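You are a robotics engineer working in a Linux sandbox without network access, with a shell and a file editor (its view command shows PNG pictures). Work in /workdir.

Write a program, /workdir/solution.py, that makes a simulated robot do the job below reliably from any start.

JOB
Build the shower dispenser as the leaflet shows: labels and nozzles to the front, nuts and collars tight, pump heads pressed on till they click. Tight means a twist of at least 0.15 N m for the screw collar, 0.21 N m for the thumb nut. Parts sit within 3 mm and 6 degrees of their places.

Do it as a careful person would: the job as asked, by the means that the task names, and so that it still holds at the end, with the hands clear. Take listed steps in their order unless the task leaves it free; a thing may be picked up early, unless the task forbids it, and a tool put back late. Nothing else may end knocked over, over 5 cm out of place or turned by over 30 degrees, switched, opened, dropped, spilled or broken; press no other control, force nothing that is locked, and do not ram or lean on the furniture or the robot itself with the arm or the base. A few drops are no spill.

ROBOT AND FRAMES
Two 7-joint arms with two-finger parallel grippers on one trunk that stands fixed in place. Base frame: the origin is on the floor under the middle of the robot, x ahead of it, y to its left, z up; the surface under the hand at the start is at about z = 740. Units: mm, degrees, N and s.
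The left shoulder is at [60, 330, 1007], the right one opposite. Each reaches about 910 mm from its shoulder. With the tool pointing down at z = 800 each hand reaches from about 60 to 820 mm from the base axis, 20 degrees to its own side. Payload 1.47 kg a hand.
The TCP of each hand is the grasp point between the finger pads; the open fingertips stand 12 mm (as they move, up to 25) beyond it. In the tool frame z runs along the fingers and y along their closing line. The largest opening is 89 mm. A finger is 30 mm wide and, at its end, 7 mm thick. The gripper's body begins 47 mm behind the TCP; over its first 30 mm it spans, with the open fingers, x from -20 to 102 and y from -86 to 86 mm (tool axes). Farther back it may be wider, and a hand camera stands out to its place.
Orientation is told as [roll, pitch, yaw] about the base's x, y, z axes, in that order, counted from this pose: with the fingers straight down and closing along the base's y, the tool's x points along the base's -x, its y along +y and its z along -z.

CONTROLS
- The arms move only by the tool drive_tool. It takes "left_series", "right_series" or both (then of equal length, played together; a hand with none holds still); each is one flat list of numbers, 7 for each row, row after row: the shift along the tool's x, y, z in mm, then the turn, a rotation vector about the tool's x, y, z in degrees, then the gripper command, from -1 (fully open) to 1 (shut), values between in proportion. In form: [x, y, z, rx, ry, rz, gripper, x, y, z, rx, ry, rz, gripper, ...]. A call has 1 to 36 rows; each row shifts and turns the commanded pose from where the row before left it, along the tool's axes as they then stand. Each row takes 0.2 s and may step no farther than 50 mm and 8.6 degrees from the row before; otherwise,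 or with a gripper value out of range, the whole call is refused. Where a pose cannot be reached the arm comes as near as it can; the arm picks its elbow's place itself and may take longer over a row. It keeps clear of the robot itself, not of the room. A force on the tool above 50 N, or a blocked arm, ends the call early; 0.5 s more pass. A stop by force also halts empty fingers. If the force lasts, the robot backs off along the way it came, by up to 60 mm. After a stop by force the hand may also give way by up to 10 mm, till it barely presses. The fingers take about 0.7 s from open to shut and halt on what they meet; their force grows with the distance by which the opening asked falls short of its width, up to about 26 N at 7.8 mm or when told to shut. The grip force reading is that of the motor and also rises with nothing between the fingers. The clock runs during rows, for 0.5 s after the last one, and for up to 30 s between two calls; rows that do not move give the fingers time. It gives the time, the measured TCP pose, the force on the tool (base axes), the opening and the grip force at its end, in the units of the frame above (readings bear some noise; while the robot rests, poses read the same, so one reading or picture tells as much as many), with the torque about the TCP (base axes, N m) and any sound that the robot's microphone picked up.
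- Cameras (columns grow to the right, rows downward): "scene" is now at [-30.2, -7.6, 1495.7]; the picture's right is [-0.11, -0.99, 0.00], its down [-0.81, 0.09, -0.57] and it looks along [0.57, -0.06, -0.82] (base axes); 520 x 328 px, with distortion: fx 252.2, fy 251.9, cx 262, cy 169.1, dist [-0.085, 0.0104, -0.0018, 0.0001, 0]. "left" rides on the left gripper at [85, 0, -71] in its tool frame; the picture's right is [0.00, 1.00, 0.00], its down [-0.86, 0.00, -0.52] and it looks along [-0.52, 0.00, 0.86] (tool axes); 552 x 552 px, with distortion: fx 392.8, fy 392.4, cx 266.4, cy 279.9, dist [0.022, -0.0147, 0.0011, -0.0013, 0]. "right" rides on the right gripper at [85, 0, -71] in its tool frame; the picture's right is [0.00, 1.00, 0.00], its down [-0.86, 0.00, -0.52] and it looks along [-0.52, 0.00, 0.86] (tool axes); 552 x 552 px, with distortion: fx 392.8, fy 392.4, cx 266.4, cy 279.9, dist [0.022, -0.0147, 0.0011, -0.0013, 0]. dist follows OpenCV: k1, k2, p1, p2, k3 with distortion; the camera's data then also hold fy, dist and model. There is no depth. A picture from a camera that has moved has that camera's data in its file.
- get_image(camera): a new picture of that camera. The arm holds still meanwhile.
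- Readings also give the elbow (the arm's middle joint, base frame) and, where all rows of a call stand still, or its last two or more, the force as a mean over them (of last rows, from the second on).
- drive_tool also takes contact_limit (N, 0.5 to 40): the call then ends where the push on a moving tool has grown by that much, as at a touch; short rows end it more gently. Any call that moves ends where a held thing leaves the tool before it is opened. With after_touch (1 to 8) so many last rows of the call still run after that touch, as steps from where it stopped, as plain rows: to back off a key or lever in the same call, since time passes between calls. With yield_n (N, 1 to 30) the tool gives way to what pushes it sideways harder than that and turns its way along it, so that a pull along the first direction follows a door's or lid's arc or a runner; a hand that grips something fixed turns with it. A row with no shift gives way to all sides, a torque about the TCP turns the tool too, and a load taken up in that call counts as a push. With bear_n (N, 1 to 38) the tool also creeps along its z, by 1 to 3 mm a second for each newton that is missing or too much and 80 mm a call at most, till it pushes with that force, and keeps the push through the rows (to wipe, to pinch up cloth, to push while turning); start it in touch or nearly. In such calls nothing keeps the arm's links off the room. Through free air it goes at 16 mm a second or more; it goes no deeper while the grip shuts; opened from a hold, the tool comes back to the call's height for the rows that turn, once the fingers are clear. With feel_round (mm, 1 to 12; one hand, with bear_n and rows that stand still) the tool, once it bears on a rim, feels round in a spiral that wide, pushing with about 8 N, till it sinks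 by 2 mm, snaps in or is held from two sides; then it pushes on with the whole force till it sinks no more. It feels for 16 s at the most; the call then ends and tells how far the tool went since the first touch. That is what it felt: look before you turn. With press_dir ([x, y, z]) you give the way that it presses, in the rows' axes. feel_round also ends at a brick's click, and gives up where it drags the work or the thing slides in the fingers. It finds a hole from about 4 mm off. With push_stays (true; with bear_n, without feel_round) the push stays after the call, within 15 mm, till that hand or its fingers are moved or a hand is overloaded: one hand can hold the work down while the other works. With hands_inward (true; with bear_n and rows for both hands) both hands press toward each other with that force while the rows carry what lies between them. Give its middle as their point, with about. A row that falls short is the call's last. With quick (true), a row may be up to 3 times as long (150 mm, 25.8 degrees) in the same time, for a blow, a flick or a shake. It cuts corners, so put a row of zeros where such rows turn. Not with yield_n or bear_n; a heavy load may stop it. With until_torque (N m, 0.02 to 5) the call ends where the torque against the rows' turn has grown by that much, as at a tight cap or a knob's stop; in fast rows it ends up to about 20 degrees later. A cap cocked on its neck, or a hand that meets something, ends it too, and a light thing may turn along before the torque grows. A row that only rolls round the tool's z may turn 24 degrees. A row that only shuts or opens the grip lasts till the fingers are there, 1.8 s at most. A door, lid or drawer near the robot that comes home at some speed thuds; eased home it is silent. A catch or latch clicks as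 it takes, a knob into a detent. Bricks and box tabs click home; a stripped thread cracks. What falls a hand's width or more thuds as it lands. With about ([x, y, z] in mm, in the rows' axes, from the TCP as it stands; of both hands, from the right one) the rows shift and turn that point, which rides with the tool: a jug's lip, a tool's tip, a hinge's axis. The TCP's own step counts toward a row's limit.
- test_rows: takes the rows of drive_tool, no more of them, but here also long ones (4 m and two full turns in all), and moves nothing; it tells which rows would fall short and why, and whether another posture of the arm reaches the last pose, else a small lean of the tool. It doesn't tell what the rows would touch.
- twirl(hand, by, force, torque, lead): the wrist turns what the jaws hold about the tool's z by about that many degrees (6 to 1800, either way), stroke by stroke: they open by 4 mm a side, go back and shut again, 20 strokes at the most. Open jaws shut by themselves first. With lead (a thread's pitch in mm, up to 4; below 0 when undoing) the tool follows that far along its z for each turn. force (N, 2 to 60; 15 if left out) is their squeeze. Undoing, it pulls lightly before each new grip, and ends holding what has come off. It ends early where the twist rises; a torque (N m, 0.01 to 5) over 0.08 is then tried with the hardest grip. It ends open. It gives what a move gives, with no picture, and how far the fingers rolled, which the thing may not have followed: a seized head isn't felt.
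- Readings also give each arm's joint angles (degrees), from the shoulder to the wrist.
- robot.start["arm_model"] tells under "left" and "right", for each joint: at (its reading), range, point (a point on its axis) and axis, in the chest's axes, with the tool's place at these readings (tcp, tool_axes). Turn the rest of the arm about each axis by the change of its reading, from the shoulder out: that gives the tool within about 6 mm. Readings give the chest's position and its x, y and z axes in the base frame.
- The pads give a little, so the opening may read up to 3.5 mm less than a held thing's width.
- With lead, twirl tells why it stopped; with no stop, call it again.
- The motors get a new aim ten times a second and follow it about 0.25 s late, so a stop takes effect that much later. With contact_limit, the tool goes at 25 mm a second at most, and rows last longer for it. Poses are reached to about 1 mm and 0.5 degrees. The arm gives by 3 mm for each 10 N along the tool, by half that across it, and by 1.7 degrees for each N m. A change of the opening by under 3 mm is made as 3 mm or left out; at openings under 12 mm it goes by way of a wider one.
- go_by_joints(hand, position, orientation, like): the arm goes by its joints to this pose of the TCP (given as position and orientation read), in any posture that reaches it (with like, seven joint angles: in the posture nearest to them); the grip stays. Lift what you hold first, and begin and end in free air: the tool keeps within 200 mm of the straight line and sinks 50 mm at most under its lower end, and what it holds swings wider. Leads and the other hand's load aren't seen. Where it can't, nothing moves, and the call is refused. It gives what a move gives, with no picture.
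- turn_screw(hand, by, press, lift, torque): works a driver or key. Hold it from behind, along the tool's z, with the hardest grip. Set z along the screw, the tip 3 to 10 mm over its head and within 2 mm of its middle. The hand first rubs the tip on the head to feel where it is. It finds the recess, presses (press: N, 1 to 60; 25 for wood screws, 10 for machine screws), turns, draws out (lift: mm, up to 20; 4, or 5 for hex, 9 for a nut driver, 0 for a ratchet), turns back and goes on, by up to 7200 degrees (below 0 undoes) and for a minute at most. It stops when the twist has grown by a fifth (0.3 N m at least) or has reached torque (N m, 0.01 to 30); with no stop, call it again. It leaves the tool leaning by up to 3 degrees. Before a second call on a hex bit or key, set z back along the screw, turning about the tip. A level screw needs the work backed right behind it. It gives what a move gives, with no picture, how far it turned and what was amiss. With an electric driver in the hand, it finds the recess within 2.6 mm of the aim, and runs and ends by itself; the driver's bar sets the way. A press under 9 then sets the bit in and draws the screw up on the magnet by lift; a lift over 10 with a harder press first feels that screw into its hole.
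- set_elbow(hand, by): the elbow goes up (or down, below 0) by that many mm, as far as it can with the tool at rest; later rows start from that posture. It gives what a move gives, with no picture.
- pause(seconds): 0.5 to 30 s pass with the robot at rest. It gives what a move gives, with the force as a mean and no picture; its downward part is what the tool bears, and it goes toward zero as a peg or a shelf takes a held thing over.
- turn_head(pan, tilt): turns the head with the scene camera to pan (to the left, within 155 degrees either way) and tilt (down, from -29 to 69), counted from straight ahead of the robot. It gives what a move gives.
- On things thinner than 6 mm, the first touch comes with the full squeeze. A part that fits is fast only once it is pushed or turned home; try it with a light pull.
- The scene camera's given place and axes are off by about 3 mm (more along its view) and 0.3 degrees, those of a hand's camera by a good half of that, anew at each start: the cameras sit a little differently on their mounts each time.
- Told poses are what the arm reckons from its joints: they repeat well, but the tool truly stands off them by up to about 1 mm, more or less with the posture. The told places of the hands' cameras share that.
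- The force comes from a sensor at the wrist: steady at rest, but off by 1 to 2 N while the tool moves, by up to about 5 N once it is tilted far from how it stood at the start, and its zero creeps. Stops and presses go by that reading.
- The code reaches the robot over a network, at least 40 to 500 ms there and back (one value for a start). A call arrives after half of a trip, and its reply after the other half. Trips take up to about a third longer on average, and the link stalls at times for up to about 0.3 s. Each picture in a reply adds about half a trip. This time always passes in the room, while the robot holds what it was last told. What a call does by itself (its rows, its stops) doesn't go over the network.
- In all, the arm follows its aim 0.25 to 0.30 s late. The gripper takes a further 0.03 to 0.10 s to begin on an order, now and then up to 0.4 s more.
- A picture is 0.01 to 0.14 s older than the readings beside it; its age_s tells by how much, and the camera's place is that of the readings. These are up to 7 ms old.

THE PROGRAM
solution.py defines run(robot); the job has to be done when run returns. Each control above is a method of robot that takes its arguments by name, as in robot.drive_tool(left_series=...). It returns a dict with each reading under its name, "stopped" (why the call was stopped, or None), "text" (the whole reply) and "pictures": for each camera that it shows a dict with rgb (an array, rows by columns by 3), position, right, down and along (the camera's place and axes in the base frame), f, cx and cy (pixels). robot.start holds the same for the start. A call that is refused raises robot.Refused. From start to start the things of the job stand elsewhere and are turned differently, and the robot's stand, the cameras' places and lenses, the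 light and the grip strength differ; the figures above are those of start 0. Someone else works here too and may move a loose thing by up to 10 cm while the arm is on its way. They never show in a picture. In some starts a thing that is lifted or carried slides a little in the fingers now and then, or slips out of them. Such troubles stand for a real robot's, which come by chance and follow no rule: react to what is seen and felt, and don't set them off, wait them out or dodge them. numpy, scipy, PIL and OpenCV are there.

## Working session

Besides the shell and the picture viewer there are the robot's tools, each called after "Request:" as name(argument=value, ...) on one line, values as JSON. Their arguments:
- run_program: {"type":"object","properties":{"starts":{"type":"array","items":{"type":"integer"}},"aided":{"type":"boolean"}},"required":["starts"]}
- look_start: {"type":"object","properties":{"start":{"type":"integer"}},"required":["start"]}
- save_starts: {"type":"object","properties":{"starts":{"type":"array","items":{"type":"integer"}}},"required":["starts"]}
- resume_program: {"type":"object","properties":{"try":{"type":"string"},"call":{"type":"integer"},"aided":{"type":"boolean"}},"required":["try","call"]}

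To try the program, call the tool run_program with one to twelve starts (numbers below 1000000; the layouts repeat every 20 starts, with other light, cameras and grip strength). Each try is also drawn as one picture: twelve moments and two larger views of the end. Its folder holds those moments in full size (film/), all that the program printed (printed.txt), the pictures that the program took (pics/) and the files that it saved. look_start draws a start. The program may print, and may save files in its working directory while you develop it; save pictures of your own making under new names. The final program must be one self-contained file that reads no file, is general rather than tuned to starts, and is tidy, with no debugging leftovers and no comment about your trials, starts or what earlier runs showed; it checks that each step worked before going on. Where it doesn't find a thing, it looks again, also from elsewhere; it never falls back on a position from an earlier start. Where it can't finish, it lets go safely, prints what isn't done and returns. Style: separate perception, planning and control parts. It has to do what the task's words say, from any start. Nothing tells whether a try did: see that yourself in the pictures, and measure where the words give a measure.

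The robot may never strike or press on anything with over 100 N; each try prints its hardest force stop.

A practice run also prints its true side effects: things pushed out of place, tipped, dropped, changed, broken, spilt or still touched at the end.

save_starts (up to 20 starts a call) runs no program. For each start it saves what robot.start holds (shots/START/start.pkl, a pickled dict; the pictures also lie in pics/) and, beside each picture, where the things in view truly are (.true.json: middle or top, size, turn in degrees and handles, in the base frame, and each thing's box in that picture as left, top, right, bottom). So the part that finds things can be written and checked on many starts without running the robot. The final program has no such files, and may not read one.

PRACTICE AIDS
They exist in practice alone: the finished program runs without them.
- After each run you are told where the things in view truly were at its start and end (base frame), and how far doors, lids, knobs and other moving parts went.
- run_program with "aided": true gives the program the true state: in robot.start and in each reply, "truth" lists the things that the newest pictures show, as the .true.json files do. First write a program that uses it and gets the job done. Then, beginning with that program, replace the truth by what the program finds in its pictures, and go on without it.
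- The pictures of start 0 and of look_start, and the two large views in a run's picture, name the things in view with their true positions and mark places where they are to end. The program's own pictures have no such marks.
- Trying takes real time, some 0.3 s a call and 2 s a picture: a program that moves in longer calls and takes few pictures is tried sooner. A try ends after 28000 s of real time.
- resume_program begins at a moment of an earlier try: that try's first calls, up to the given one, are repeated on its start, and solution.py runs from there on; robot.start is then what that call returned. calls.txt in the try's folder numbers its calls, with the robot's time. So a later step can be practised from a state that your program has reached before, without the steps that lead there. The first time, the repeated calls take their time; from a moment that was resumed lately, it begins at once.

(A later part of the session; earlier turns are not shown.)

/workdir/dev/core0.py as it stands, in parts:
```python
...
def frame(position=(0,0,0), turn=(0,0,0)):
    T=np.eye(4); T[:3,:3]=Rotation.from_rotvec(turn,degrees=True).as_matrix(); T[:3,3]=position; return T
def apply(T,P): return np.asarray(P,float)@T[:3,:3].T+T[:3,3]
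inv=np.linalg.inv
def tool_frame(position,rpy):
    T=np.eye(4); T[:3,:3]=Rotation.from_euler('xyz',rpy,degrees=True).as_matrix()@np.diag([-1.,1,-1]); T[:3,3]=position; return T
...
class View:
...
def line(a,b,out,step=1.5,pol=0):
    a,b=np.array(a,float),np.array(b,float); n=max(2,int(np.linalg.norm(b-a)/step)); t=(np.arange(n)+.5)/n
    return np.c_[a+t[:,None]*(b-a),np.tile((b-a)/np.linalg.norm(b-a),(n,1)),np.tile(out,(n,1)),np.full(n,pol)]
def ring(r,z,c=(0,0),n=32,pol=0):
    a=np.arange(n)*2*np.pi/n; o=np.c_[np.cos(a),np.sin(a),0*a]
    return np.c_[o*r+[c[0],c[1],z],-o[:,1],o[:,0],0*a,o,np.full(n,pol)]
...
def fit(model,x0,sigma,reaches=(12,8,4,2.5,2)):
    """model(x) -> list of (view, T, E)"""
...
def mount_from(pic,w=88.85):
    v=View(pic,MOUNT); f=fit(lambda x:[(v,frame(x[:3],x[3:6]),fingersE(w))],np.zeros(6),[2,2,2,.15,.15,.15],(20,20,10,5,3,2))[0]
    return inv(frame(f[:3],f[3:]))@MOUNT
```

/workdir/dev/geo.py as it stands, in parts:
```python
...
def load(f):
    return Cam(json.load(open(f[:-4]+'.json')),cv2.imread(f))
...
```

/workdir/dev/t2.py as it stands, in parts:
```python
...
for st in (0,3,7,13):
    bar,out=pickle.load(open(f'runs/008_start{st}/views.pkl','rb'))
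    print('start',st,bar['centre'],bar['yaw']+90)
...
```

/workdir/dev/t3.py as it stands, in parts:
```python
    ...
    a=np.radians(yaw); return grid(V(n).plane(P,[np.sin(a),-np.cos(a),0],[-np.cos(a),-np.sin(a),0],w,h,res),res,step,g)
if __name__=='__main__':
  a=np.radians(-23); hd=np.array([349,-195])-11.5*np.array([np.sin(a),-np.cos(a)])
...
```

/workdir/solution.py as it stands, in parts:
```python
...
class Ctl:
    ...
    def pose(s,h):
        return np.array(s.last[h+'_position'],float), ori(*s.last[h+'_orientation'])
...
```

```bash
cd /workdir; cat > dev/p1.py <<'EOF'
def yawf(p,yaw=0,pitch=0): return tool_frame(p,(0,pitch,yaw))
def reach_of(w): return 11.9+np.sqrt(55**2-(35.465-(88.9-w)/2)**2)-42.04
class Arm:
    def __init__(s,rb,h):
        s.rb=rb; s.h=h; s.g=-1; s.take(rb.start); s.aim=s.pose.copy(); s.mount=mount_from(rb.start['pictures'][h]); s.yaw=0
    def take(s,r):
        h=s.h; s.r=r; s.pose=tool_frame(r[h+'_position'],r[h+'_orientation']); s.w=r[h+'_gripper_width']; s.F=np.array(r[h+'_force']); return r
    def rows(s,A,B,step=45):
        D=inv(A)@B; rv=Rotation.from_matrix(D[:3,:3]).as_rotvec(degrees=True)
        n=int(max(1,np.ceil(np.linalg.norm(D[:3,3])/step),np.ceil(np.linalg.norm(rv)/8)))
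        return [[*(Rotation.from_rotvec(rv*i/n,degrees=True).inv().apply(D[:3,3])/n),*(rv/n),s.g] for i in range(n)]
    def run(s,rows,**k):
        for i in range(0,len(rows),36):
            r=s.take(s.rb.drive_tool(**{s.h+'_series':[float(v) for x in rows[i:i+36] for v in x]},**k))
            ex={a:b for a,b in r.items() if not any(a.startswith(p) for p in ('left','right','chest','head','t','pictures','stopped'))}
            if ex: print('   EXTRA',ex)
            if r['stopped']:
                if 'contact_limit' not in k: print('   STOP',r['stopped'])
                return False
        return True
    def go(s,T,step=45,**k):
        d=T[:3,3]-s.aim[:3,3]
        if s.run(s.rows(s.aim,T,step),**k): s.aim=T.copy(); ok=True
        else:
            d/=np.linalg.norm(d); s.aim[:3,3]+=d*(d@(s.pose[:3,3]-s.aim[:3,3])); ok=False
        if np.linalg.norm(s.aim[:3,3]-s.pose[:3,3])>4: print('   OFF',s.pose[:3,3]-s.aim[:3,3],s.r[s.h+'_joint angles'])
        return ok
    def to(s,p,yaw,pitch=0):
        n=int(abs(yaw-s.yaw)//120)+1; p0=s.aim[:3,3].copy(); y0=s.yaw
        for i in range(1,n+1): s.go(yawf(p0+(np.array(p)-p0)*i/n,y0+(yaw-y0)*i/n,pitch))
        s.yaw=yaw
    def up(s,d,**k): return s.go(frame((0,0,d))@s.aim,**k)
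    def z(s,z,**k): return s.up(z-s.aim[2,3],**k)
    def open(s,w):
        s.g=float(np.clip(1-2*w/88.9,-1,1)); s.run([[0]*6+[s.g]])
    def fix(s,T):
        for i in range(3):
            e=T[:3,3]-s.pose[:3,3]
            if np.linalg.norm(e[:2])<0.35: break
            s.go(frame([e[0],e[1],0])@s.aim)
    def look(s,tag=''):
        r=s.rb.get_image(camera=s.h); p=r['pictures'][s.h]
        tr=r.get('truth'); tr=tr['things'] if isinstance(tr,dict) else tr
        LOG.append(dict(tag=tag,hand=s.h,pic=p,tool=s.pose.copy(),w=s.w,mount=s.mount,truth=tr)); pickle.dump(LOG,open('views.pkl','wb'))
        for t in tr or []: TRUTH[(t['name'],tuple(t['centre']))]=t
        return View(p,s.pose@s.mount)
    def say(s,m): print(f"{s.r['t']:6.1f} {s.h} {m}: p",s.pose[:3,3],'F',s.F,'w',s.w,'gf',s.r[s.h+'_grasp_force'],'T',s.r[s.h+'_wrist_torque'])
LOG=[]; TRUTH={}
def baseE():
    E=[]
    for y in (-68,0,68):
        E+=[line((-50.5,y-20,22),(-50.5,y+20,22),(-1,0,0),3,1),line((-45.5,y-20,21.3),(-45.5,y+20,21.3),(1,0,0),3,1)]
        E+=[line((-49.5,y+k*21.75,22),(-46.5,y+k*21.75,22),(0,k,0),1,1) for k in (-1,1)]
        E+=[line((-18,y+k*23.8,21.5),(18,y+k*23.8,21.5),(0,k,0),4,1) for k in (-1,1)]
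    E+=[ring(3.9,22.8,(-49.5,k*129),12,-1) for k in (-1,1)]
    return np.vstack(E)
def unwrap(y,h): return (y+30)%360-30 if h=='left' else 30-(30-y)%360
def run(robot):
    L,R=Arm(robot,'left'),Arm(robot,'right')
    tr=robot.start['truth']; tr=tr['things'] if isinstance(tr,dict) else tr
    get=lambda n:[t for t in tr if t['name']==n]
    B0=frame((571,-50,740)); Bs={}
    def park(a): a.z(1050); s=1 if a.h=='left' else -1; a.to((380,s*450,1050),s*30)
    for a,o in ((R,L),(L,R)):
        park(o); a.to((500,-50,960),0); v=a.look('base')
        x,r,w,H=fit(lambda x:[(v,frame(x[:3])@B0@frame(turn=(0,0,x[3])),baseE())],np.zeros(4),[5,5,.5,2],(8,5,3,2))
        Bs[a.h]=frame(x[:3])@B0@frame(turn=(0,0,x[3])); print('base',a.h,x,np.median(abs(r)))
    def pick(a,xy,tipz,w,yaw,pitch=0,lift=150,tag='',margin=14):
        T=yawf((0,0,0),yaw,pitch); p=np.array([*xy,tipz])-T[:3,2]*reach_of(w)
        a.z(max(a.aim[2,3],990)); a.to((p[0],p[1],990),yaw,pitch); a.open(w+margin); a.z(p[2]+60); a.look('pick '+tag)
        ok=a.z(p[2],step=5,contact_limit=5); a.look('at '+tag); a.open(0); a.say('grasp '+tag+str(ok)); a.z(p[2]+lift); a.say('lifted')
    def over(a,local,tipz,w,yaw,pitch=0,gap=20,tag=''):
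        B=Bs[a.h]; yaw=yaw+np.degrees(np.arctan2(B[1,0],B[0,0])); T=yawf((0,0,0),yaw,pitch); p=apply(B,(*local,0)); p[2]=tipz; p=p-T[:3,2]*reach_of(w)
        a.to((p[0],p[1],a.aim[2,3]),yaw,pitch); a.z(p[2]+gap); a.fix(frame(p)); a.look('over '+tag); a.say('over '+tag); print('      goal',p); return p
    def down(a,p,lim=6,extra=3):
        ok=a.z(p[2]-extra,step=3,contact_limit=lim); a.say('down'); print('      above goal',a.pose[:3,3]-p)
    for name,y in (('shampoo',68),('conditioner',0),('body wash',-68)):
        t=get(name+' refill bottle')[0]; turn=(-90-t['yaw']+180)%360-180
        py=90 if turn>0 else 180 if turn>-90 else 270
        py={68:180,0:0,-68:180}[y]
        ky=unwrap(py-turn,'left')
        pick(L,t['centre'][:2],822,46,ky,lift=145,tag='bottle')
        p=over(L,(0,y),830,46,py,gap=30,tag='bottle'); down(L,p); L.open(58); L.look('placed bottle'); L.z(1000)
    t=get('locking bar')[0]
    pick(L,t['centre'][:2],751.8,40,unwrap(t['yaw']+180,'left'),lift=160,tag='bar')
    p=over(L,(0,0),849,40,90,gap=30,tag='bar'); down(L,p); L.open(54); L.look('placed bar'); L.z(1000)
    for a,xy,y in ((L,(490,54),122),(R,(455,-117),-122)):
        if a is R: park(L)
        pick(a,xy,744,27.5,0,lift=160,tag='nut')
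        p=over(a,(0,y),858,27.5,0,gap=40,tag='nut'); down(a,p)
        for i in range(3):
            r=a.take(robot.twirl(hand=a.h,by=1800,force=15,torque=0.3,lead=1.0)); a.aim=a.pose.copy()
            print({k:v for k,v in r.items() if not any(k.startswith(p) for p in ('left','right','chest','head','text','truth','pictures'))}); a.say('twirl'); a.look('twirl nut')
            if i==0: print(r['text'][:900])
        a.open(45); a.z(1000); a.yaw=unwrap(a.r[a.h+'_orientation'][2],a.h)
EOF
cat dev/core0.py dev/p1.py > solution.py
```

```text
(no output)
```

Request:
run_program(starts=[0], aided=true)

```text
start 0: the program ran to its end; ended at 369 s after 129 calls; force stops 0; side effects: none; picture: runs/010_start0/film.png
truly, at the start (base frame, mm): shampoo refill bottle middle [564.0, 248.0, 801.0], turned 118.0 degrees; pump insert middle [480.0, -484.0, 815.0], turned -68.0 degrees; shampoo tag middle [385.0, 242.0, 765.0], turned -70.0 degrees; conditioner refill bottle middle [544.0, 386.0, 801.0], turned -34.0 degrees; pump insert middle [531.0, -463.0, 815.0], turned -68.0 degrees; conditioner tag middle [348.0, 345.0, 765.0], turned -70.0 degrees; body wash refill bottle middle [616.0, 148.0, 801.0], turned -172.0 degrees; pump insert middle [582.0, -443.0, 815.0], turned -68.0 degrees; body wash tag middle [367.0, 293.0, 765.0], turned -70.0 degrees; locking bar middle [369.0, -5.0, 754.0], turned -102.0 degrees; screw collar middle [456.0, -172.0, 748.0], turned -98.0 degrees; pump head middle [541.0, -263.0, 749.0], turned -34.0 degrees; screw collar middle [346.0, -274.0, 748.0], turned -59.0 degrees; pump head middle [496.0, -355.0, 749.0], turned 66.0 degrees; screw collar middle [420.0, -341.0, 748.0], turned 122.0 degrees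; pump head middle [349.0, -195.0, 749.0], turned -23.0 degrees
truly, at the end (base frame, mm): shampoo refill bottle middle [572.0, 18.0, 807.0], turned -90.0 degrees; pump insert middle [480.0, -484.0, 815.0], turned -68.0 degrees; shampoo tag middle [385.0, 242.0, 765.0], turned -70.0 degrees; conditioner refill bottle middle [571.0, -50.0, 807.0], turned -90.0 degrees; pump insert middle [531.0, -463.0, 815.0], turned -68.0 degrees; conditioner tag middle [348.0, 345.0, 765.0], turned -70.0 degrees; body wash refill bottle middle [571.0, -118.0, 807.0], turned -90.0 degrees; pump insert middle [582.0, -443.0, 815.0], turned -68.0 degrees; body wash tag middle [367.0, 293.0, 765.0], turned -70.0 degrees; locking bar middle [571.0, -51.0, 849.0], turned -90.0 degrees; screw collar middle [456.0, -172.0, 748.0], turned -98.0 degrees; pump head middle [541.0, -263.0, 749.0], turned -34.0 degrees; screw collar middle [346.0, -274.0, 748.0], turned -59.0 degrees; pump head middle [496.0, -355.0, 749.0], turned 66.0 degrees; screw collar middle [420.0, -341.0, 748.0], turned 122.0 degrees; pump head middle [349.0, -195.0, 749.0], turned -23.0 degrees
 -560.0, 1181.1]
chest position: [-0.1, -0.1, 1007.1]
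chest axes: [[1.0, 0.0, 0.0], [0.0, 1.0, 0.0], [0.0, 0.0, 1.0]]
head pan, tilt: [-6.1, 54.9]
fingers rolled: 900.0
strokes: 6
{'stopped': None, 't': 280.5, 'fingers rolled': 930.0, 'strokes': 6}
 280.5 left twirl: p [572.5  71.8 880.5] F [ 0.3 -0.1 -0.1] w 41.2 gf 0.1 T [0.02, 0.04, 0.0]
{'stopped': 'the twist at the wrist rose to the torque asked for', 't': 324.7, 'fingers rolled': 309.0, 'strokes': 5}
 324.7 left twirl: p [572.6  72.  877.9] F [ 0.3 -0.3  0. ] w 41.2 gf 0.0 T [0.04, 0.05, 0.0]
 345.6 right grasp nutTrue: p [ 454.6 -117.3  768.7] F [0.3 0.  0.5] w 0.0 gf 14.6 T [0.0, 0.06, -0.01]
 347.3 right lifted: p [ 455.2 -116.7  928.3] F [ 0.3 -0.3 -0.4] w 0.0 gf 14.8 T [0.03, 0.05, -0.01]
 353.1 right over nut: p [ 571.1 -171.7  922.7] F [ 0.2 -0.3  0.3] w 0.0 gf 14.4 T [0.05, 0.04, 0.01]
      goal [ 570.99 -171.57  882.65]
 357.1 right down: p [ 571.4 -172.2  890.6] F [0.3 0.1 0.9] w 0.0 gf 15.0 T [-0.02, 0.06, 0.01]
      above goal [ 0.41 -0.63  7.95]
{'stopped': 'the jaws are shut, and hold nothing', 't': 359.5, 'fingers rolled': 0.0, 'strokes': 0}
 359.5 right twirl: p [ 571.4 -172.2  890.6] F [0.4 0.1 0.7] w 0.0 gf 13.9 T [-0.02, 0.08, 0.01]
t: 359.5
left_position: [381.2, 450.0, 1049.5]
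left_orientation: [0.1, -0.1, 29.8]
left_force: [0.7, -0.2, -0.4]
left_mean force: [0.66, -0.2, -0.38]
left_wrist_torque: [0.04, 0.1, 0.0]
left_gripper_width: 45.2
left_grasp_force: 0.1
left_joint angles: [-24.5, -26.8, 3.2, 128.8, 1.4, 77.8, -172.0]
left_elbow: [-16.0, 292.0, 1292.0]
right_position: [571.4, -172.2, 890.6]
right_orientation: [0.0, 0.0, -0.1]
right_force: [0.4, 0.1, 0.7]
right_mean force: [0.37, 0.03, 0.56]
right_wrist_torque: [-0.02, 0.08, 0.01]
right_gripper_width: 0.0
right_grasp_force: 13.9
right_joint angles: [137.5, -40.9, -106.8, 105.9, -42.9, 67.1, -134.3]
right_elbow: [244.1, -430.0, 1217.9]
chest position: [-0.1, -0.1, 1007.1]
chest axes: [[1.0, 0.0, 0.0], [0.0, 1.0, 0.0], [0.0, 0.0, 1.0]]
head pan, tilt: [-6.1, 54.9]
fingers rolled: 0.0
strokes: 0
stopped: the jaws are shut, and hold nothing
{'stopped': 'the jaws are shut, and hold nothing', 't': 362.3, 'fingers rolled': 0.0, 'strokes': 0}
 362.3 right twirl: p [ 571.4 -172.2  890.6] F [0.3 0.1 0.4] w 0.0 gf 14.5 T [-0.01, 0.05, 0.01]
{'stopped': 'the jaws are shut, and hold nothing', 't': 365.1, 'fingers rolled': 0.0, 'strokes': 0}
 365.1 right twirl: p [ 571.4 -172.2  890.6] F [0.4 0.1 0.5] w 0.0 gf 15.0 T [-0.02, 0.07, 0.01]
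```

```bash
cd /workdir; head -60 $(ls -d runs/* | tail -1)/printed.txt | cut -c1-400
```

```text
base right [-0.1   0.43 -0.16  0.04] 0.29695731428738936
base left [-0.49 -0.82 -0.11  0.02] 0.305606699214795
  28.2 left grasp bottleTrue: p [564.2 247.7 844.8] F [-0.3 -0.6  2.6] w 45.9 gf 25.7 T [0.08, 0.03, 0.01]
  30.0 left lifted: p [563.4 248.2 988.4] F [ 0.1 -0.3 -1.9] w 45.9 gf 26.1 T [0.04, 0.01, -0.01]
  37.2 left over bottle: p [570.6  17.3 882.6] F [ 0.  -0.2 -1.7] w 45.9 gf 26.2 T [0.03, -0.02, 0.0]
      goal [570.49  17.18 853.04]
  40.7 left down: p [571.   17.1 851.1] F [2.7 0.6 2.5] w 45.9 gf 26.1 T [0.0, -0.07, 0.02]
      above goal [ 0.51 -0.08 -1.94]
  61.5 left grasp bottleTrue: p [543.8 386.1 845. ] F [0.1 0.1 0.1] w 45.9 gf 26.2 T [-0.01, -0.01, 0.01]
  63.1 left lifted: p [543.  386.  988.3] F [-0.5  0.2 -2.3] w 45.9 gf 25.8 T [-0.02, -0.05, 0.0]
  67.4 left over bottle: p [570.4 -51.  883.1] F [-0.2  0.1 -1.6] w 45.9 gf 26.0 T [-0.02, -0.03, -0.01]
      goal [570.51 -50.82 853.04]
  71.2 left down: p [571.3 -50.7 851.1] F [2.3 0.2 0.5] w 45.9 gf 25.4 T [0.02, -0.21, -0.05]
      above goal [ 0.79  0.12 -1.94]
  88.2 left grasp bottleTrue: p [615.7 148.2 844.6] F [ 0.  -0.7  0.3] w 45.9 gf 25.8 T [-0.09, 0.02, 0.01]
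  90.0 left lifted: p [615.3 147.6 989.9] F [-0.2  0.  -2.2] w 45.9 gf 26.2 T [-0.01, -0.03, -0.01]
  98.0 left over bottle: p [ 570.6 -119.4  882.4] F [ 0.  -0.1 -2.1] w 45.9 gf 25.9 T [0.03, 0.01, 0.0]
      goal [ 570.54 -118.82  853.04]
 101.7 left down: p [ 571.3 -119.1  850.6] F [1.1 0.7 1.8] w 45.9 gf 25.8 T [0.04, -0.12, 0.0]
      above goal [ 0.76 -0.28 -2.44]
 120.4 left grasp barTrue: p [368.8  -4.9 774.2] F [ 0.2 -0.3  0.1] w 39.9 gf 25.9 T [0.01, 0.02, 0.01]
 122.3 left lifted: p [368.8  -4.3 935.2] F [ 0.  -0.3 -1.3] w 39.9 gf 25.7 T [0.04, 0.01, 0.0]
 129.0 left over bar: p [570.3 -50.6 901. ] F [ 0.2 -0.1 -1.2] w 39.9 gf 25.7 T [0.02, 0.03, 0.01]
      goal [570.51 -50.82 872.75]
 132.5 left down: p [571.2 -51.1 869.8] F [ 1.2 -0.4  1.4] w 39.9 gf 25.8 T [0.07, -0.03, 0.01]
      above goal [ 0.69 -0.28 -2.95]
 148.6 left grasp nutTrue: p [489.   54.  767.7] F [-0.1 -0.1  0.1] w 27.1 gf 25.9 T [0.02, -0.01, 0.0]
 150.3 left lifted: p [489.1  54.8 927.5] F [ 0.2 -0.2 -0.9] w 27.1 gf 25.6 T [0.04, 0.03, 0.01]
 155.9 left over nut: p [569.7  71.2 921.6] F [ 0.4 -0.5 -0.5] w 27.1 gf 25.5 T [0.08, 0.05, 0.01]
      goal [570.47  71.18 882.65]
 160.1 left down: p [570.3  71.6 885.9] F [ 0.1 -0.2  0.5] w 27.1 gf 26.2 T [0.11, 0.02, 0.01]
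      above goal [-0.17  0.42  3.25]
{'stopped': None, 't': 219.8, 'fingers rolled': 900.0, 'strokes': 6}
 219.8 left twirl: p [572.7  71.5 882.8] F [ 0.7 -0.2  0.1] w 41.2 gf 0.1 T [0.04, 0.09, 0.0]
t: 219.8
left_position: [572.7, 71.5, 882.8]
left_orientation: [-0.1, -0.6, -0.2]
left_force: [0.7, -0.2, 0.1]
left_mean force: [0.47, -0.34, 0.09]
left_wrist_torque: [0.04, 0.09, 0.0]
left_gripper_width: 41.2
left_grasp_force: 0.1
left_joint angles: [4.2, 26.3, 26.5, 99.2, -13.8, 57.1, -144.5]
left_elbow: [230.1, 293.9, 1249.0]
right_position: [379.6, -449.8, 1050.2]
right_orientation: [-0.1, -0.1, -30.1]
right_force: [-0.1, 0.0, 0.0]
right_mean force: [-0.14, -0.02, -0.03]
right_wrist_torque: [0.01, 0.0, 0.0]
right_gripper_width: 88.8
right_grasp_force: 0.0
right_joint angles: [63.0, -60.3, -50.2, 124.8, -42.7, 100.0, -126.7]
right_elbow: [-12.0, -560.0, 1181.1]
chest position: [-0.1, -0.1, 1007.1]
chest axes: [[1.0, 0.0, 0.0], [0.0, 1.0, 0.0], [0.0, 0.0, 1.0]]
head pan, tilt: [-6.1, 54.9]
fingers rolled: 900.0
strokes: 6
{'stopped': None, 't': 280.5, 'fingers rolled': 930.0, 'strokes': 6}
 280.5 left twirl: p [572.5  71.8 880.5] F [ 0.3 -0.1 -0.1] w 41.2 gf 0.1 T [0.02, 0.04, 0.0]
```

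```bash
cd /workdir; cat > dev/vm.py <<'EOF'
import pickle,sys,cv2,numpy as np
def show(L,idx,out,cols=4,scale=0.85):
    ims=[]
    for i in idx:
        l=L[i]; im=np.ascontiguousarray(l['pic']['rgb'][...,::-1])
        if l['hand']!='scene': im=im[::-1,::-1]
        n=int(552*scale); im=cv2.resize(im,(n,int(n*im.shape[0]/im.shape[1])),interpolation=cv2.INTER_AREA if scale<1 else cv2.INTER_CUBIC)
        pad=np.zeros((n,n,3),np.uint8); pad[:im.shape[0]]=im
        cv2.putText(pad,f"{i} {l['hand']} {l['tag']}",(5,n-8),0,0.55,(0,255,255),1); ims.append(pad)
    while len(ims)%cols: ims.append(ims[0]*0)
    cv2.imwrite(out,np.vstack([np.hstack(ims[i:i+cols]) for i in range(0,len(ims),cols)]))
if __name__=='__main__':
    L=pickle.load(open(sys.argv[1]+'/views.pkl','rb'))
    if len(sys.argv)<3: print([(i,l['tag']) for i,l in enumerate(L)])
    else: show(L,eval(sys.argv[2]),'v/a.png',int(sys.argv[3]) if len(sys.argv)>3 else 4,float(sys.argv[4]) if len(sys.argv)>4 else 0.85)
EOF
python3 dev/vm.py runs/010_start0; python3 dev/vm.py runs/010_start0 "[2,4,8,14,16,17,18,20,21,24,25,26]"; python3 -c "
import pickle
L=pickle.load(open('runs/010_start0/views.pkl','rb'))
S={}
for i,l in enumerate(L):
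    for t in l['truth'] or []:
        if 'nut' in t['name']: print(i,l['tag'],t['centre'],t['yaw'])
        S[t['name']]=(t['size'],t['foot_top_z'],t['centre'],t['yaw'],t['tilt'])
for k,v in S.items(): print(k,v)
"
```

```text
[(0, 'base'), (1, 'base'), (2, 'pick bottle'), (3, 'at bottle'), (4, 'over bottle'), (5, 'placed bottle'), (6, 'pick bottle'), (7, 'at bottle'), (8, 'over bottle'), (9, 'placed bottle'), (10, 'pick bottle'), (11, 'at bottle'), (12, 'over bottle'), (13, 'placed bottle'), (14, 'pick bar'), (15, 'at bar'), (16, 'over bar'), (17, 'placed bar'), (18, 'pick nut'), (19, 'at nut'), (20, 'over nut'), (21, 'twirl nut'), (22, 'twirl nut'), (23, 'twirl nut'), (24, 'pick nut'), (25, 'at nut'), (26, 'over nut'), (27, 'twirl nut'), (28, 'twirl nut'), (29, 'twirl nut')]
shampoo refill bottle ([46.0, 46.0, 122.0], [746.0, 868.0], [572.0, 18.0, 807.0], -90.0, 0)
pump insert ([23.0, 23.0, 128.0], [751.0, 879.0], [582.0, -443.0, 815.0], -68.0, 0)
shampoo tag ([42.0, 4.0, 40.0], [745.0, 785.0], [385.0, 242.0, 765.0], -70.0, 0)
conditioner refill bottle ([46.0, 46.0, 122.0], [746.0, 868.0], [571.0, -50.0, 807.0], -90.0, 0)
conditioner tag ([42.0, 4.0, 40.0], [745.0, 785.0], [348.0, 345.0, 765.0], -70.0, 0)
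body wash refill bottle ([46.0, 46.0, 122.0], [746.0, 868.0], [571.0, -118.0, 807.0], -90.0, 0)
body wash tag ([42.0, 4.0, 40.0], [745.0, 785.0], [367.0, 293.0, 765.0], -70.0, 0)
locking bar ([274.0, 40.0, 5.0], [847.0, 852.0], [571.0, -51.0, 849.0], -90.0, 0)
screw collar ([33.0, 33.0, 16.0], [740.0, 756.0], [420.0, -341.0, 748.0], 122.0, 0)
pump head ([22.0, 45.0, 19.0], [740.0, 759.0], [349.0, -195.0, 749.0], -23.0, 0)
```

View /workdir/v/a.png

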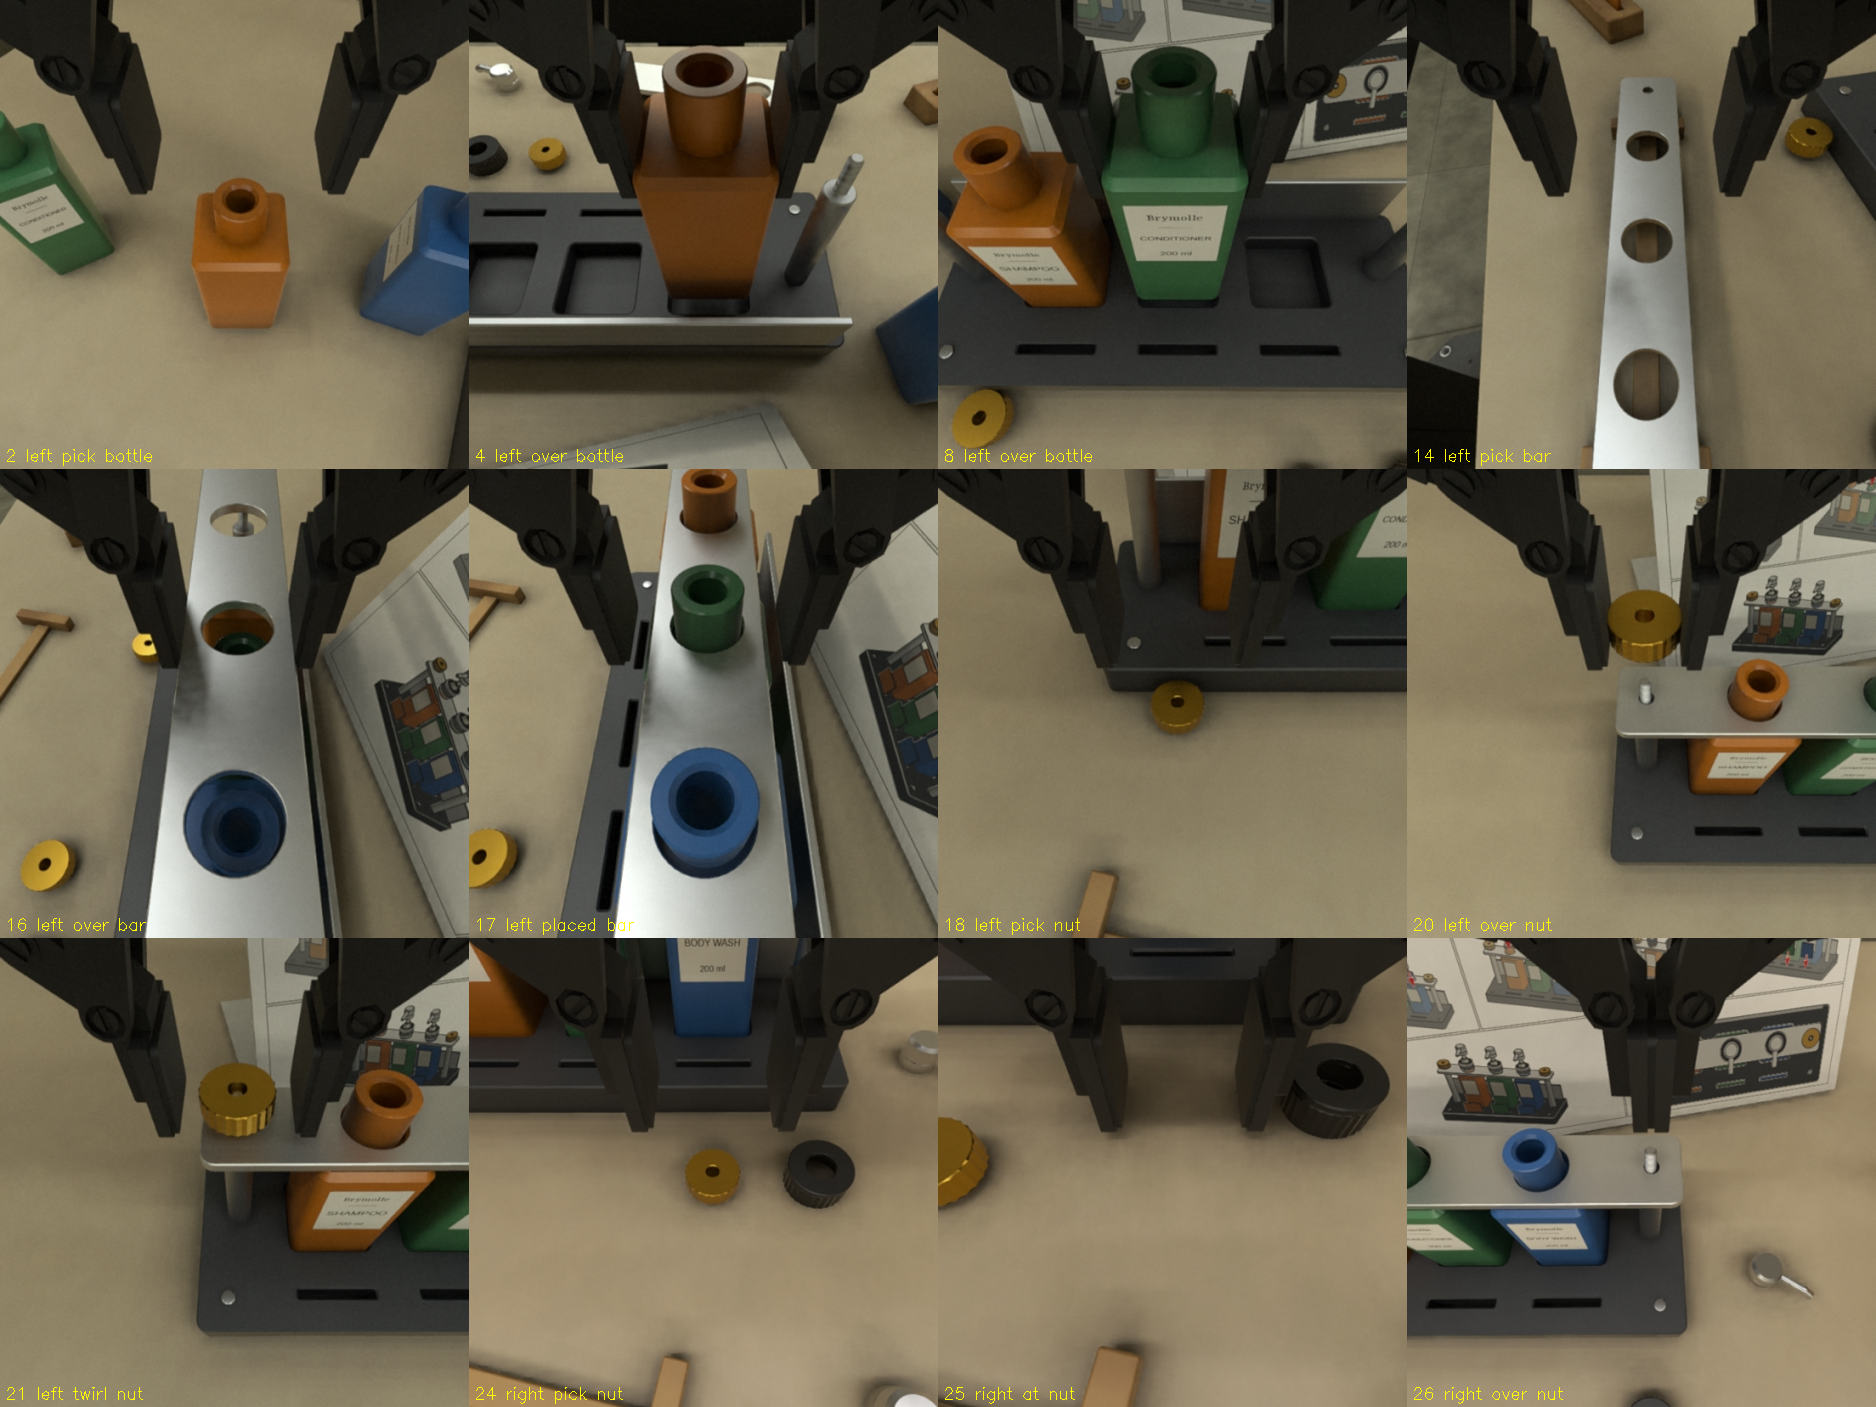

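```bash
cd /workdir; grep -n -B1 -A6 twirl runs/010_start0/calls.txt | head -24; python3 - <<'EOF'
import sys; sys.path.insert(0,'dev')
from core0 import *
L=pickle.load(open('runs/010_start0/views.pkl','rb'))
src=open('dev/p1.py').read()
src=src.replace("s.mount=mount_from(rb.start['pictures'][h]); s.yaw=0","s.mount=np.array(MM[h]); s.yaw=unwrap(rb.start[h+'_orientation'][2],h)")
src="MM="+repr({'right':L[0]['mount'].tolist(),'left':L[1]['mount'].tolist()})+"\n"+src
a=src.index("    tr=robot.start['truth']"); b=src.index("    B0=frame")
src=src[:a]+src[b:]
a=src.index("    for a,o in ((R,L),(L,R))"); b=src.index("    def pick(")
src=src[:a]+"    Bs={'left':frame((570.8,-50.6,740)),'right':frame((571.1,-49.7,740))}\n"+src[b:]
src=src[:src.index("    for name,y in (('shampoo'")]
src+='''
    def twirl(a,**k):
        r=a.take(robot.twirl(hand=a.h,**k)); a.aim=a.pose.copy(); a.yaw=unwrap(a.r[a.h+'_orientation'][2],a.h)
        print({k:v for k,v in r.items() if not any(k.startswith(p) for p in ('left','right','chest','head','text','truth','pictures'))},r[a.h+'_orientation']); a.say('twirl'); return r
    L.g=0; park(L)
    for xy,y in (((480,-484),68),((531,-463),0),((582,-443),-68)):
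        pick(R,xy,862,8,-68,lift=120,tag='insert',margin=22)
        R.look('held insert')
        p=over(R,(0,y),887,8,0,gap=102,tag='insert'); R.z(p[2]+60,step=5,contact_limit=4); R.say('tube in'); R.look('mid insert'); down(R,p); R.open(30); R.look('placed insert'); R.z(1000)
    for xy,y in (((456,-172),68),((346,-274),0)):
        pick(R,xy,744,32.5,-90,lift=190,tag='collar')
        p=over(R,(0,y),860,32.5,0,gap=58,tag='collar'); down(R,p); R.look('on collar')
        for i in range(4):
            r=twirl(R,by=1800,force=15,torque=0.22,lead=3.0); R.look('twirl collar')
            if r['stopped']: break
        R.open(45); R.z(1000)
    for xy,yaw,y in (((541,-263),-34,68),((349,-195),-23,0)):
        a=np.radians(yaw); xy=np.array(xy)-10.5*np.array([np.sin(a),-np.cos(a)])
        pick(R,xy,744,21.8,unwrap(yaw+90,'right'),lift=190,tag='head')
        p=over(R,(0,y),895,21.8,0,gap=30,tag='head'); down(R,p,4,10); R.look('on head')
        for i in range(10):
            R.up(-1); R.say('press')
            if R.F[2]>30: break
        R.open(36); R.look('placed head'); R.z(1000)
    park(R)
    for xy,y in (((385,242),68),((348,345),0)):
        pick(L,xy,773,42,20,-25,lift=60,tag='tag',margin=6)
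        L.z(850); L.to((430,50,850),0,-25)
        p=over(L,(-48,y),776,42,0,-25,gap=25,tag='tag'); down(L,p,5,6); L.open(52); L.look('placed tag'); L.go(L.aim@frame((0,0,-50))); L.to((430,50,900),0,-25)
'''
open('dev/p2.py','w').write(src)
EOF
cat dev/core0.py dev/p2.py > solution.py
```

```text
95-95 160.1 s drive_tool
96:96 219.8 s twirl
97-97 220.0 s get_image
98:98 280.5 s twirl
99-99 280.8 s get_image
100:100 324.7 s twirl
101-101 325.0 s get_image
102-102 326.7 s drive_tool
103-103 328.2 s drive_tool
104-104 329.5 s drive_tool
105-105 333.2 s drive_tool
106-106 334.3 s drive_tool
--
121-121 357.1 s drive_tool
122:122 359.5 s twirl
123-123 359.8 s get_image
124:124 362.3 s twirl
125-125 362.6 s get_image
126:126 365.1 s twirl
127-127 365.3 s get_image
128-128 367.0 s drive_tool
129-129 368.5 s drive_tool
```

Request:
resume_program(try="runs/010_start0", call=103, aided=true)

```text
start 0: the program ran to its end; ended at 781 s after 220 calls; force stops 2, the hardest at 54 N; side effects: none; picture: runs/011_start0/film.png
truly, at the start (base frame, mm): shampoo refill bottle middle [564.0, 248.0, 801.0], turned 118.0 degrees; pump insert middle [480.0, -484.0, 815.0], turned -68.0 degrees; shampoo tag middle [385.0, 242.0, 765.0], turned -70.0 degrees; conditioner refill bottle middle [544.0, 386.0, 801.0], turned -34.0 degrees; pump insert middle [531.0, -463.0, 815.0], turned -68.0 degrees; conditioner tag middle [348.0, 345.0, 765.0], turned -70.0 degrees; body wash refill bottle middle [616.0, 148.0, 801.0], turned -172.0 degrees; pump insert middle [582.0, -443.0, 815.0], turned -68.0 degrees; body wash tag middle [367.0, 293.0, 765.0], turned -70.0 degrees; locking bar middle [369.0, -5.0, 754.0], turned -102.0 degrees; screw collar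 middle [456.0, -172.0, 748.0], turned -98.0 degrees; pump head middle [541.0, -263.0, 749.0], turned -34.0 degrees; screw collar middle [346.0, -274.0, 748.0], turned -59.0 degrees; pump head middle [496.0, -355.0, 749.0], turned 66.0 degrees; screw collar middle [420.0, -341.0, 748.0], turned 122.0 degrees; pump head middle [349.0, -195.0, 749.0], turned -23.0 degrees
truly, at the end (base frame, mm): shampoo tag middle [385.0, 242.0, 765.0], turned -70.0 degrees; conditioner tag middle [348.0, 345.0, 765.0], turned -70.0 degrees; body wash refill bottle middle [571.0, -118.0, 807.0], turned -90.0 degrees; pump insert middle [572.0, -118.0, 838.0], turned -23.0 degrees; body wash tag middle [367.0, 293.0, 765.0], turned -70.0 degrees; locking bar middle [571.0, -51.0, 849.0], turned -90.0 degrees; pump head middle [496.0, -355.0, 749.0], turned 66.0 degrees; screw collar middle [420.0, -341.0, 748.0], turned 122.0 degrees; tag block middle [367.0, 293.0, 750.0], turned -70.0 degrees
}
   OFF [-44.05 325.1   12.  ] [61.6, -96.0, -48.6, 115.8, -72.2, 126.6, -153.7]
   EXTRA {'stops so far': '2, the hardest at 54 N'}
   EXTRA {'stops so far': '2, the hardest at 54 N'}
   OFF [-90.55 295.7   23.47] [36.5, -98.7, -67.7, 138.5, -75.8, 108.6, -159.7]
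   EXTRA {'stops so far': '2, the hardest at 54 N'}
   OFF [-109.95  284.     28.77] [26.7, -97.6, -77.6, 145.8, -80.9, 100.6, -163.1]
   EXTRA {'stops so far': '2, the hardest at 54 N'}
 760.3 left grasp tagTrue: p [228.6 625.6 823.1] F [ 0.8 -0.1 -0.4] w 0.0 gf 19.8 T [0.03, 0.11, -0.01]
   EXTRA {'stops so far': '2, the hardest at 54 N'}
   OFF [-90.55 297.5   23.57] [34.2, -93.3, -69.4, 138.7, -73.5, 103.3, -161.0]
 761.5 left lifted: p [248.1 639.1 877.9] F [ 0.4  0.2 -0.2] w 0.0 gf 19.9 T [-0.03, 0.06, -0.01]
   EXTRA {'stops so far': '2, the hardest at 54 N'}
   OFF [-90.95 295.9   23.9 ] [33.7, -93.6, -69.9, 139.3, -73.9, 102.9, -161.1]
   EXTRA {'stops so far': '2, the hardest at 54 N'}
   OFF [-104.9  389.9   41.3] [50.9, -92.1, -64.8, 153.0, -62.7, 95.1, -142.1]
   EXTRA {'stops so far': '2, the hardest at 54 N'}
   OFF [-186.96  489.7    41.2 ] [51.1, -92.0, -64.9, 153.0, -62.8, 94.9, -141.9]
   EXTRA {'stops so far': '2, the hardest at 54 N'}
   OFF [-187.16  489.8    67.67] [51.0, -92.0, -65.1, 153.1, -62.9, 94.8, -141.9]
   EXTRA {'stops so far': '2, the hardest at 54 N'}
   OFF [-374.31  979.6    67.77] [51.0, -92.0, -65.1, 153.1, -62.9, 94.8, -141.9]
   EXTRA {'stops so far': '2, the hardest at 54 N'}
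   OFF [-561.47 1469.4    67.77] [51.0, -92.0, -65.1, 153.1, -62.9, 94.8, -141.9]
   EXTRA {'stops so far': '2, the hardest at 54 N'}
   OFF [-748.62 1959.2    67.77] [51.0, -92.0, -65.1, 153.1, -62.9, 94.8, -141.9]
 769.8 left over tag: p [325.7 439.2 890.1] F [ 0.7 -0.1 -0.1] w 0.0 gf 20.1 T [0.01, 0.11, -0.01]
      goal [512.86 -50.6  797.33]
   EXTRA {'stops so far': '2, the hardest at 54 N'}
   OFF [-751.32 1957.1    90.17] [58.9, -110.6, -63.8, 153.0, -70.9, 111.6, -135.8]
 773.7 left down: p [323.  437.1 881.5] F [ 0.8 -0.2 -0.1] w 0.0 gf 19.7 T [0.02, 0.12, -0.01]
      above goal [-189.86  487.7    84.17]
   EXTRA {'stops so far': '2, the hardest at 54 N'}
   EXTRA {'stops so far': '2, the hardest at 54 N'}
   OFF [-734.49 1964.3    94.36] [62.1, -105.1, -54.6, 148.1, -62.2, 112.6, -134.7]
   EXTRA {'stops so far': '2, the hardest at 54 N'}
   EXTRA {'stops so far': '2, the hardest at 54 N'}
   OFF [-248.4  627.7   39.1] [47.9, -115.4, -45.3, 124.8, -75.5, 137.0, -175.5]
```

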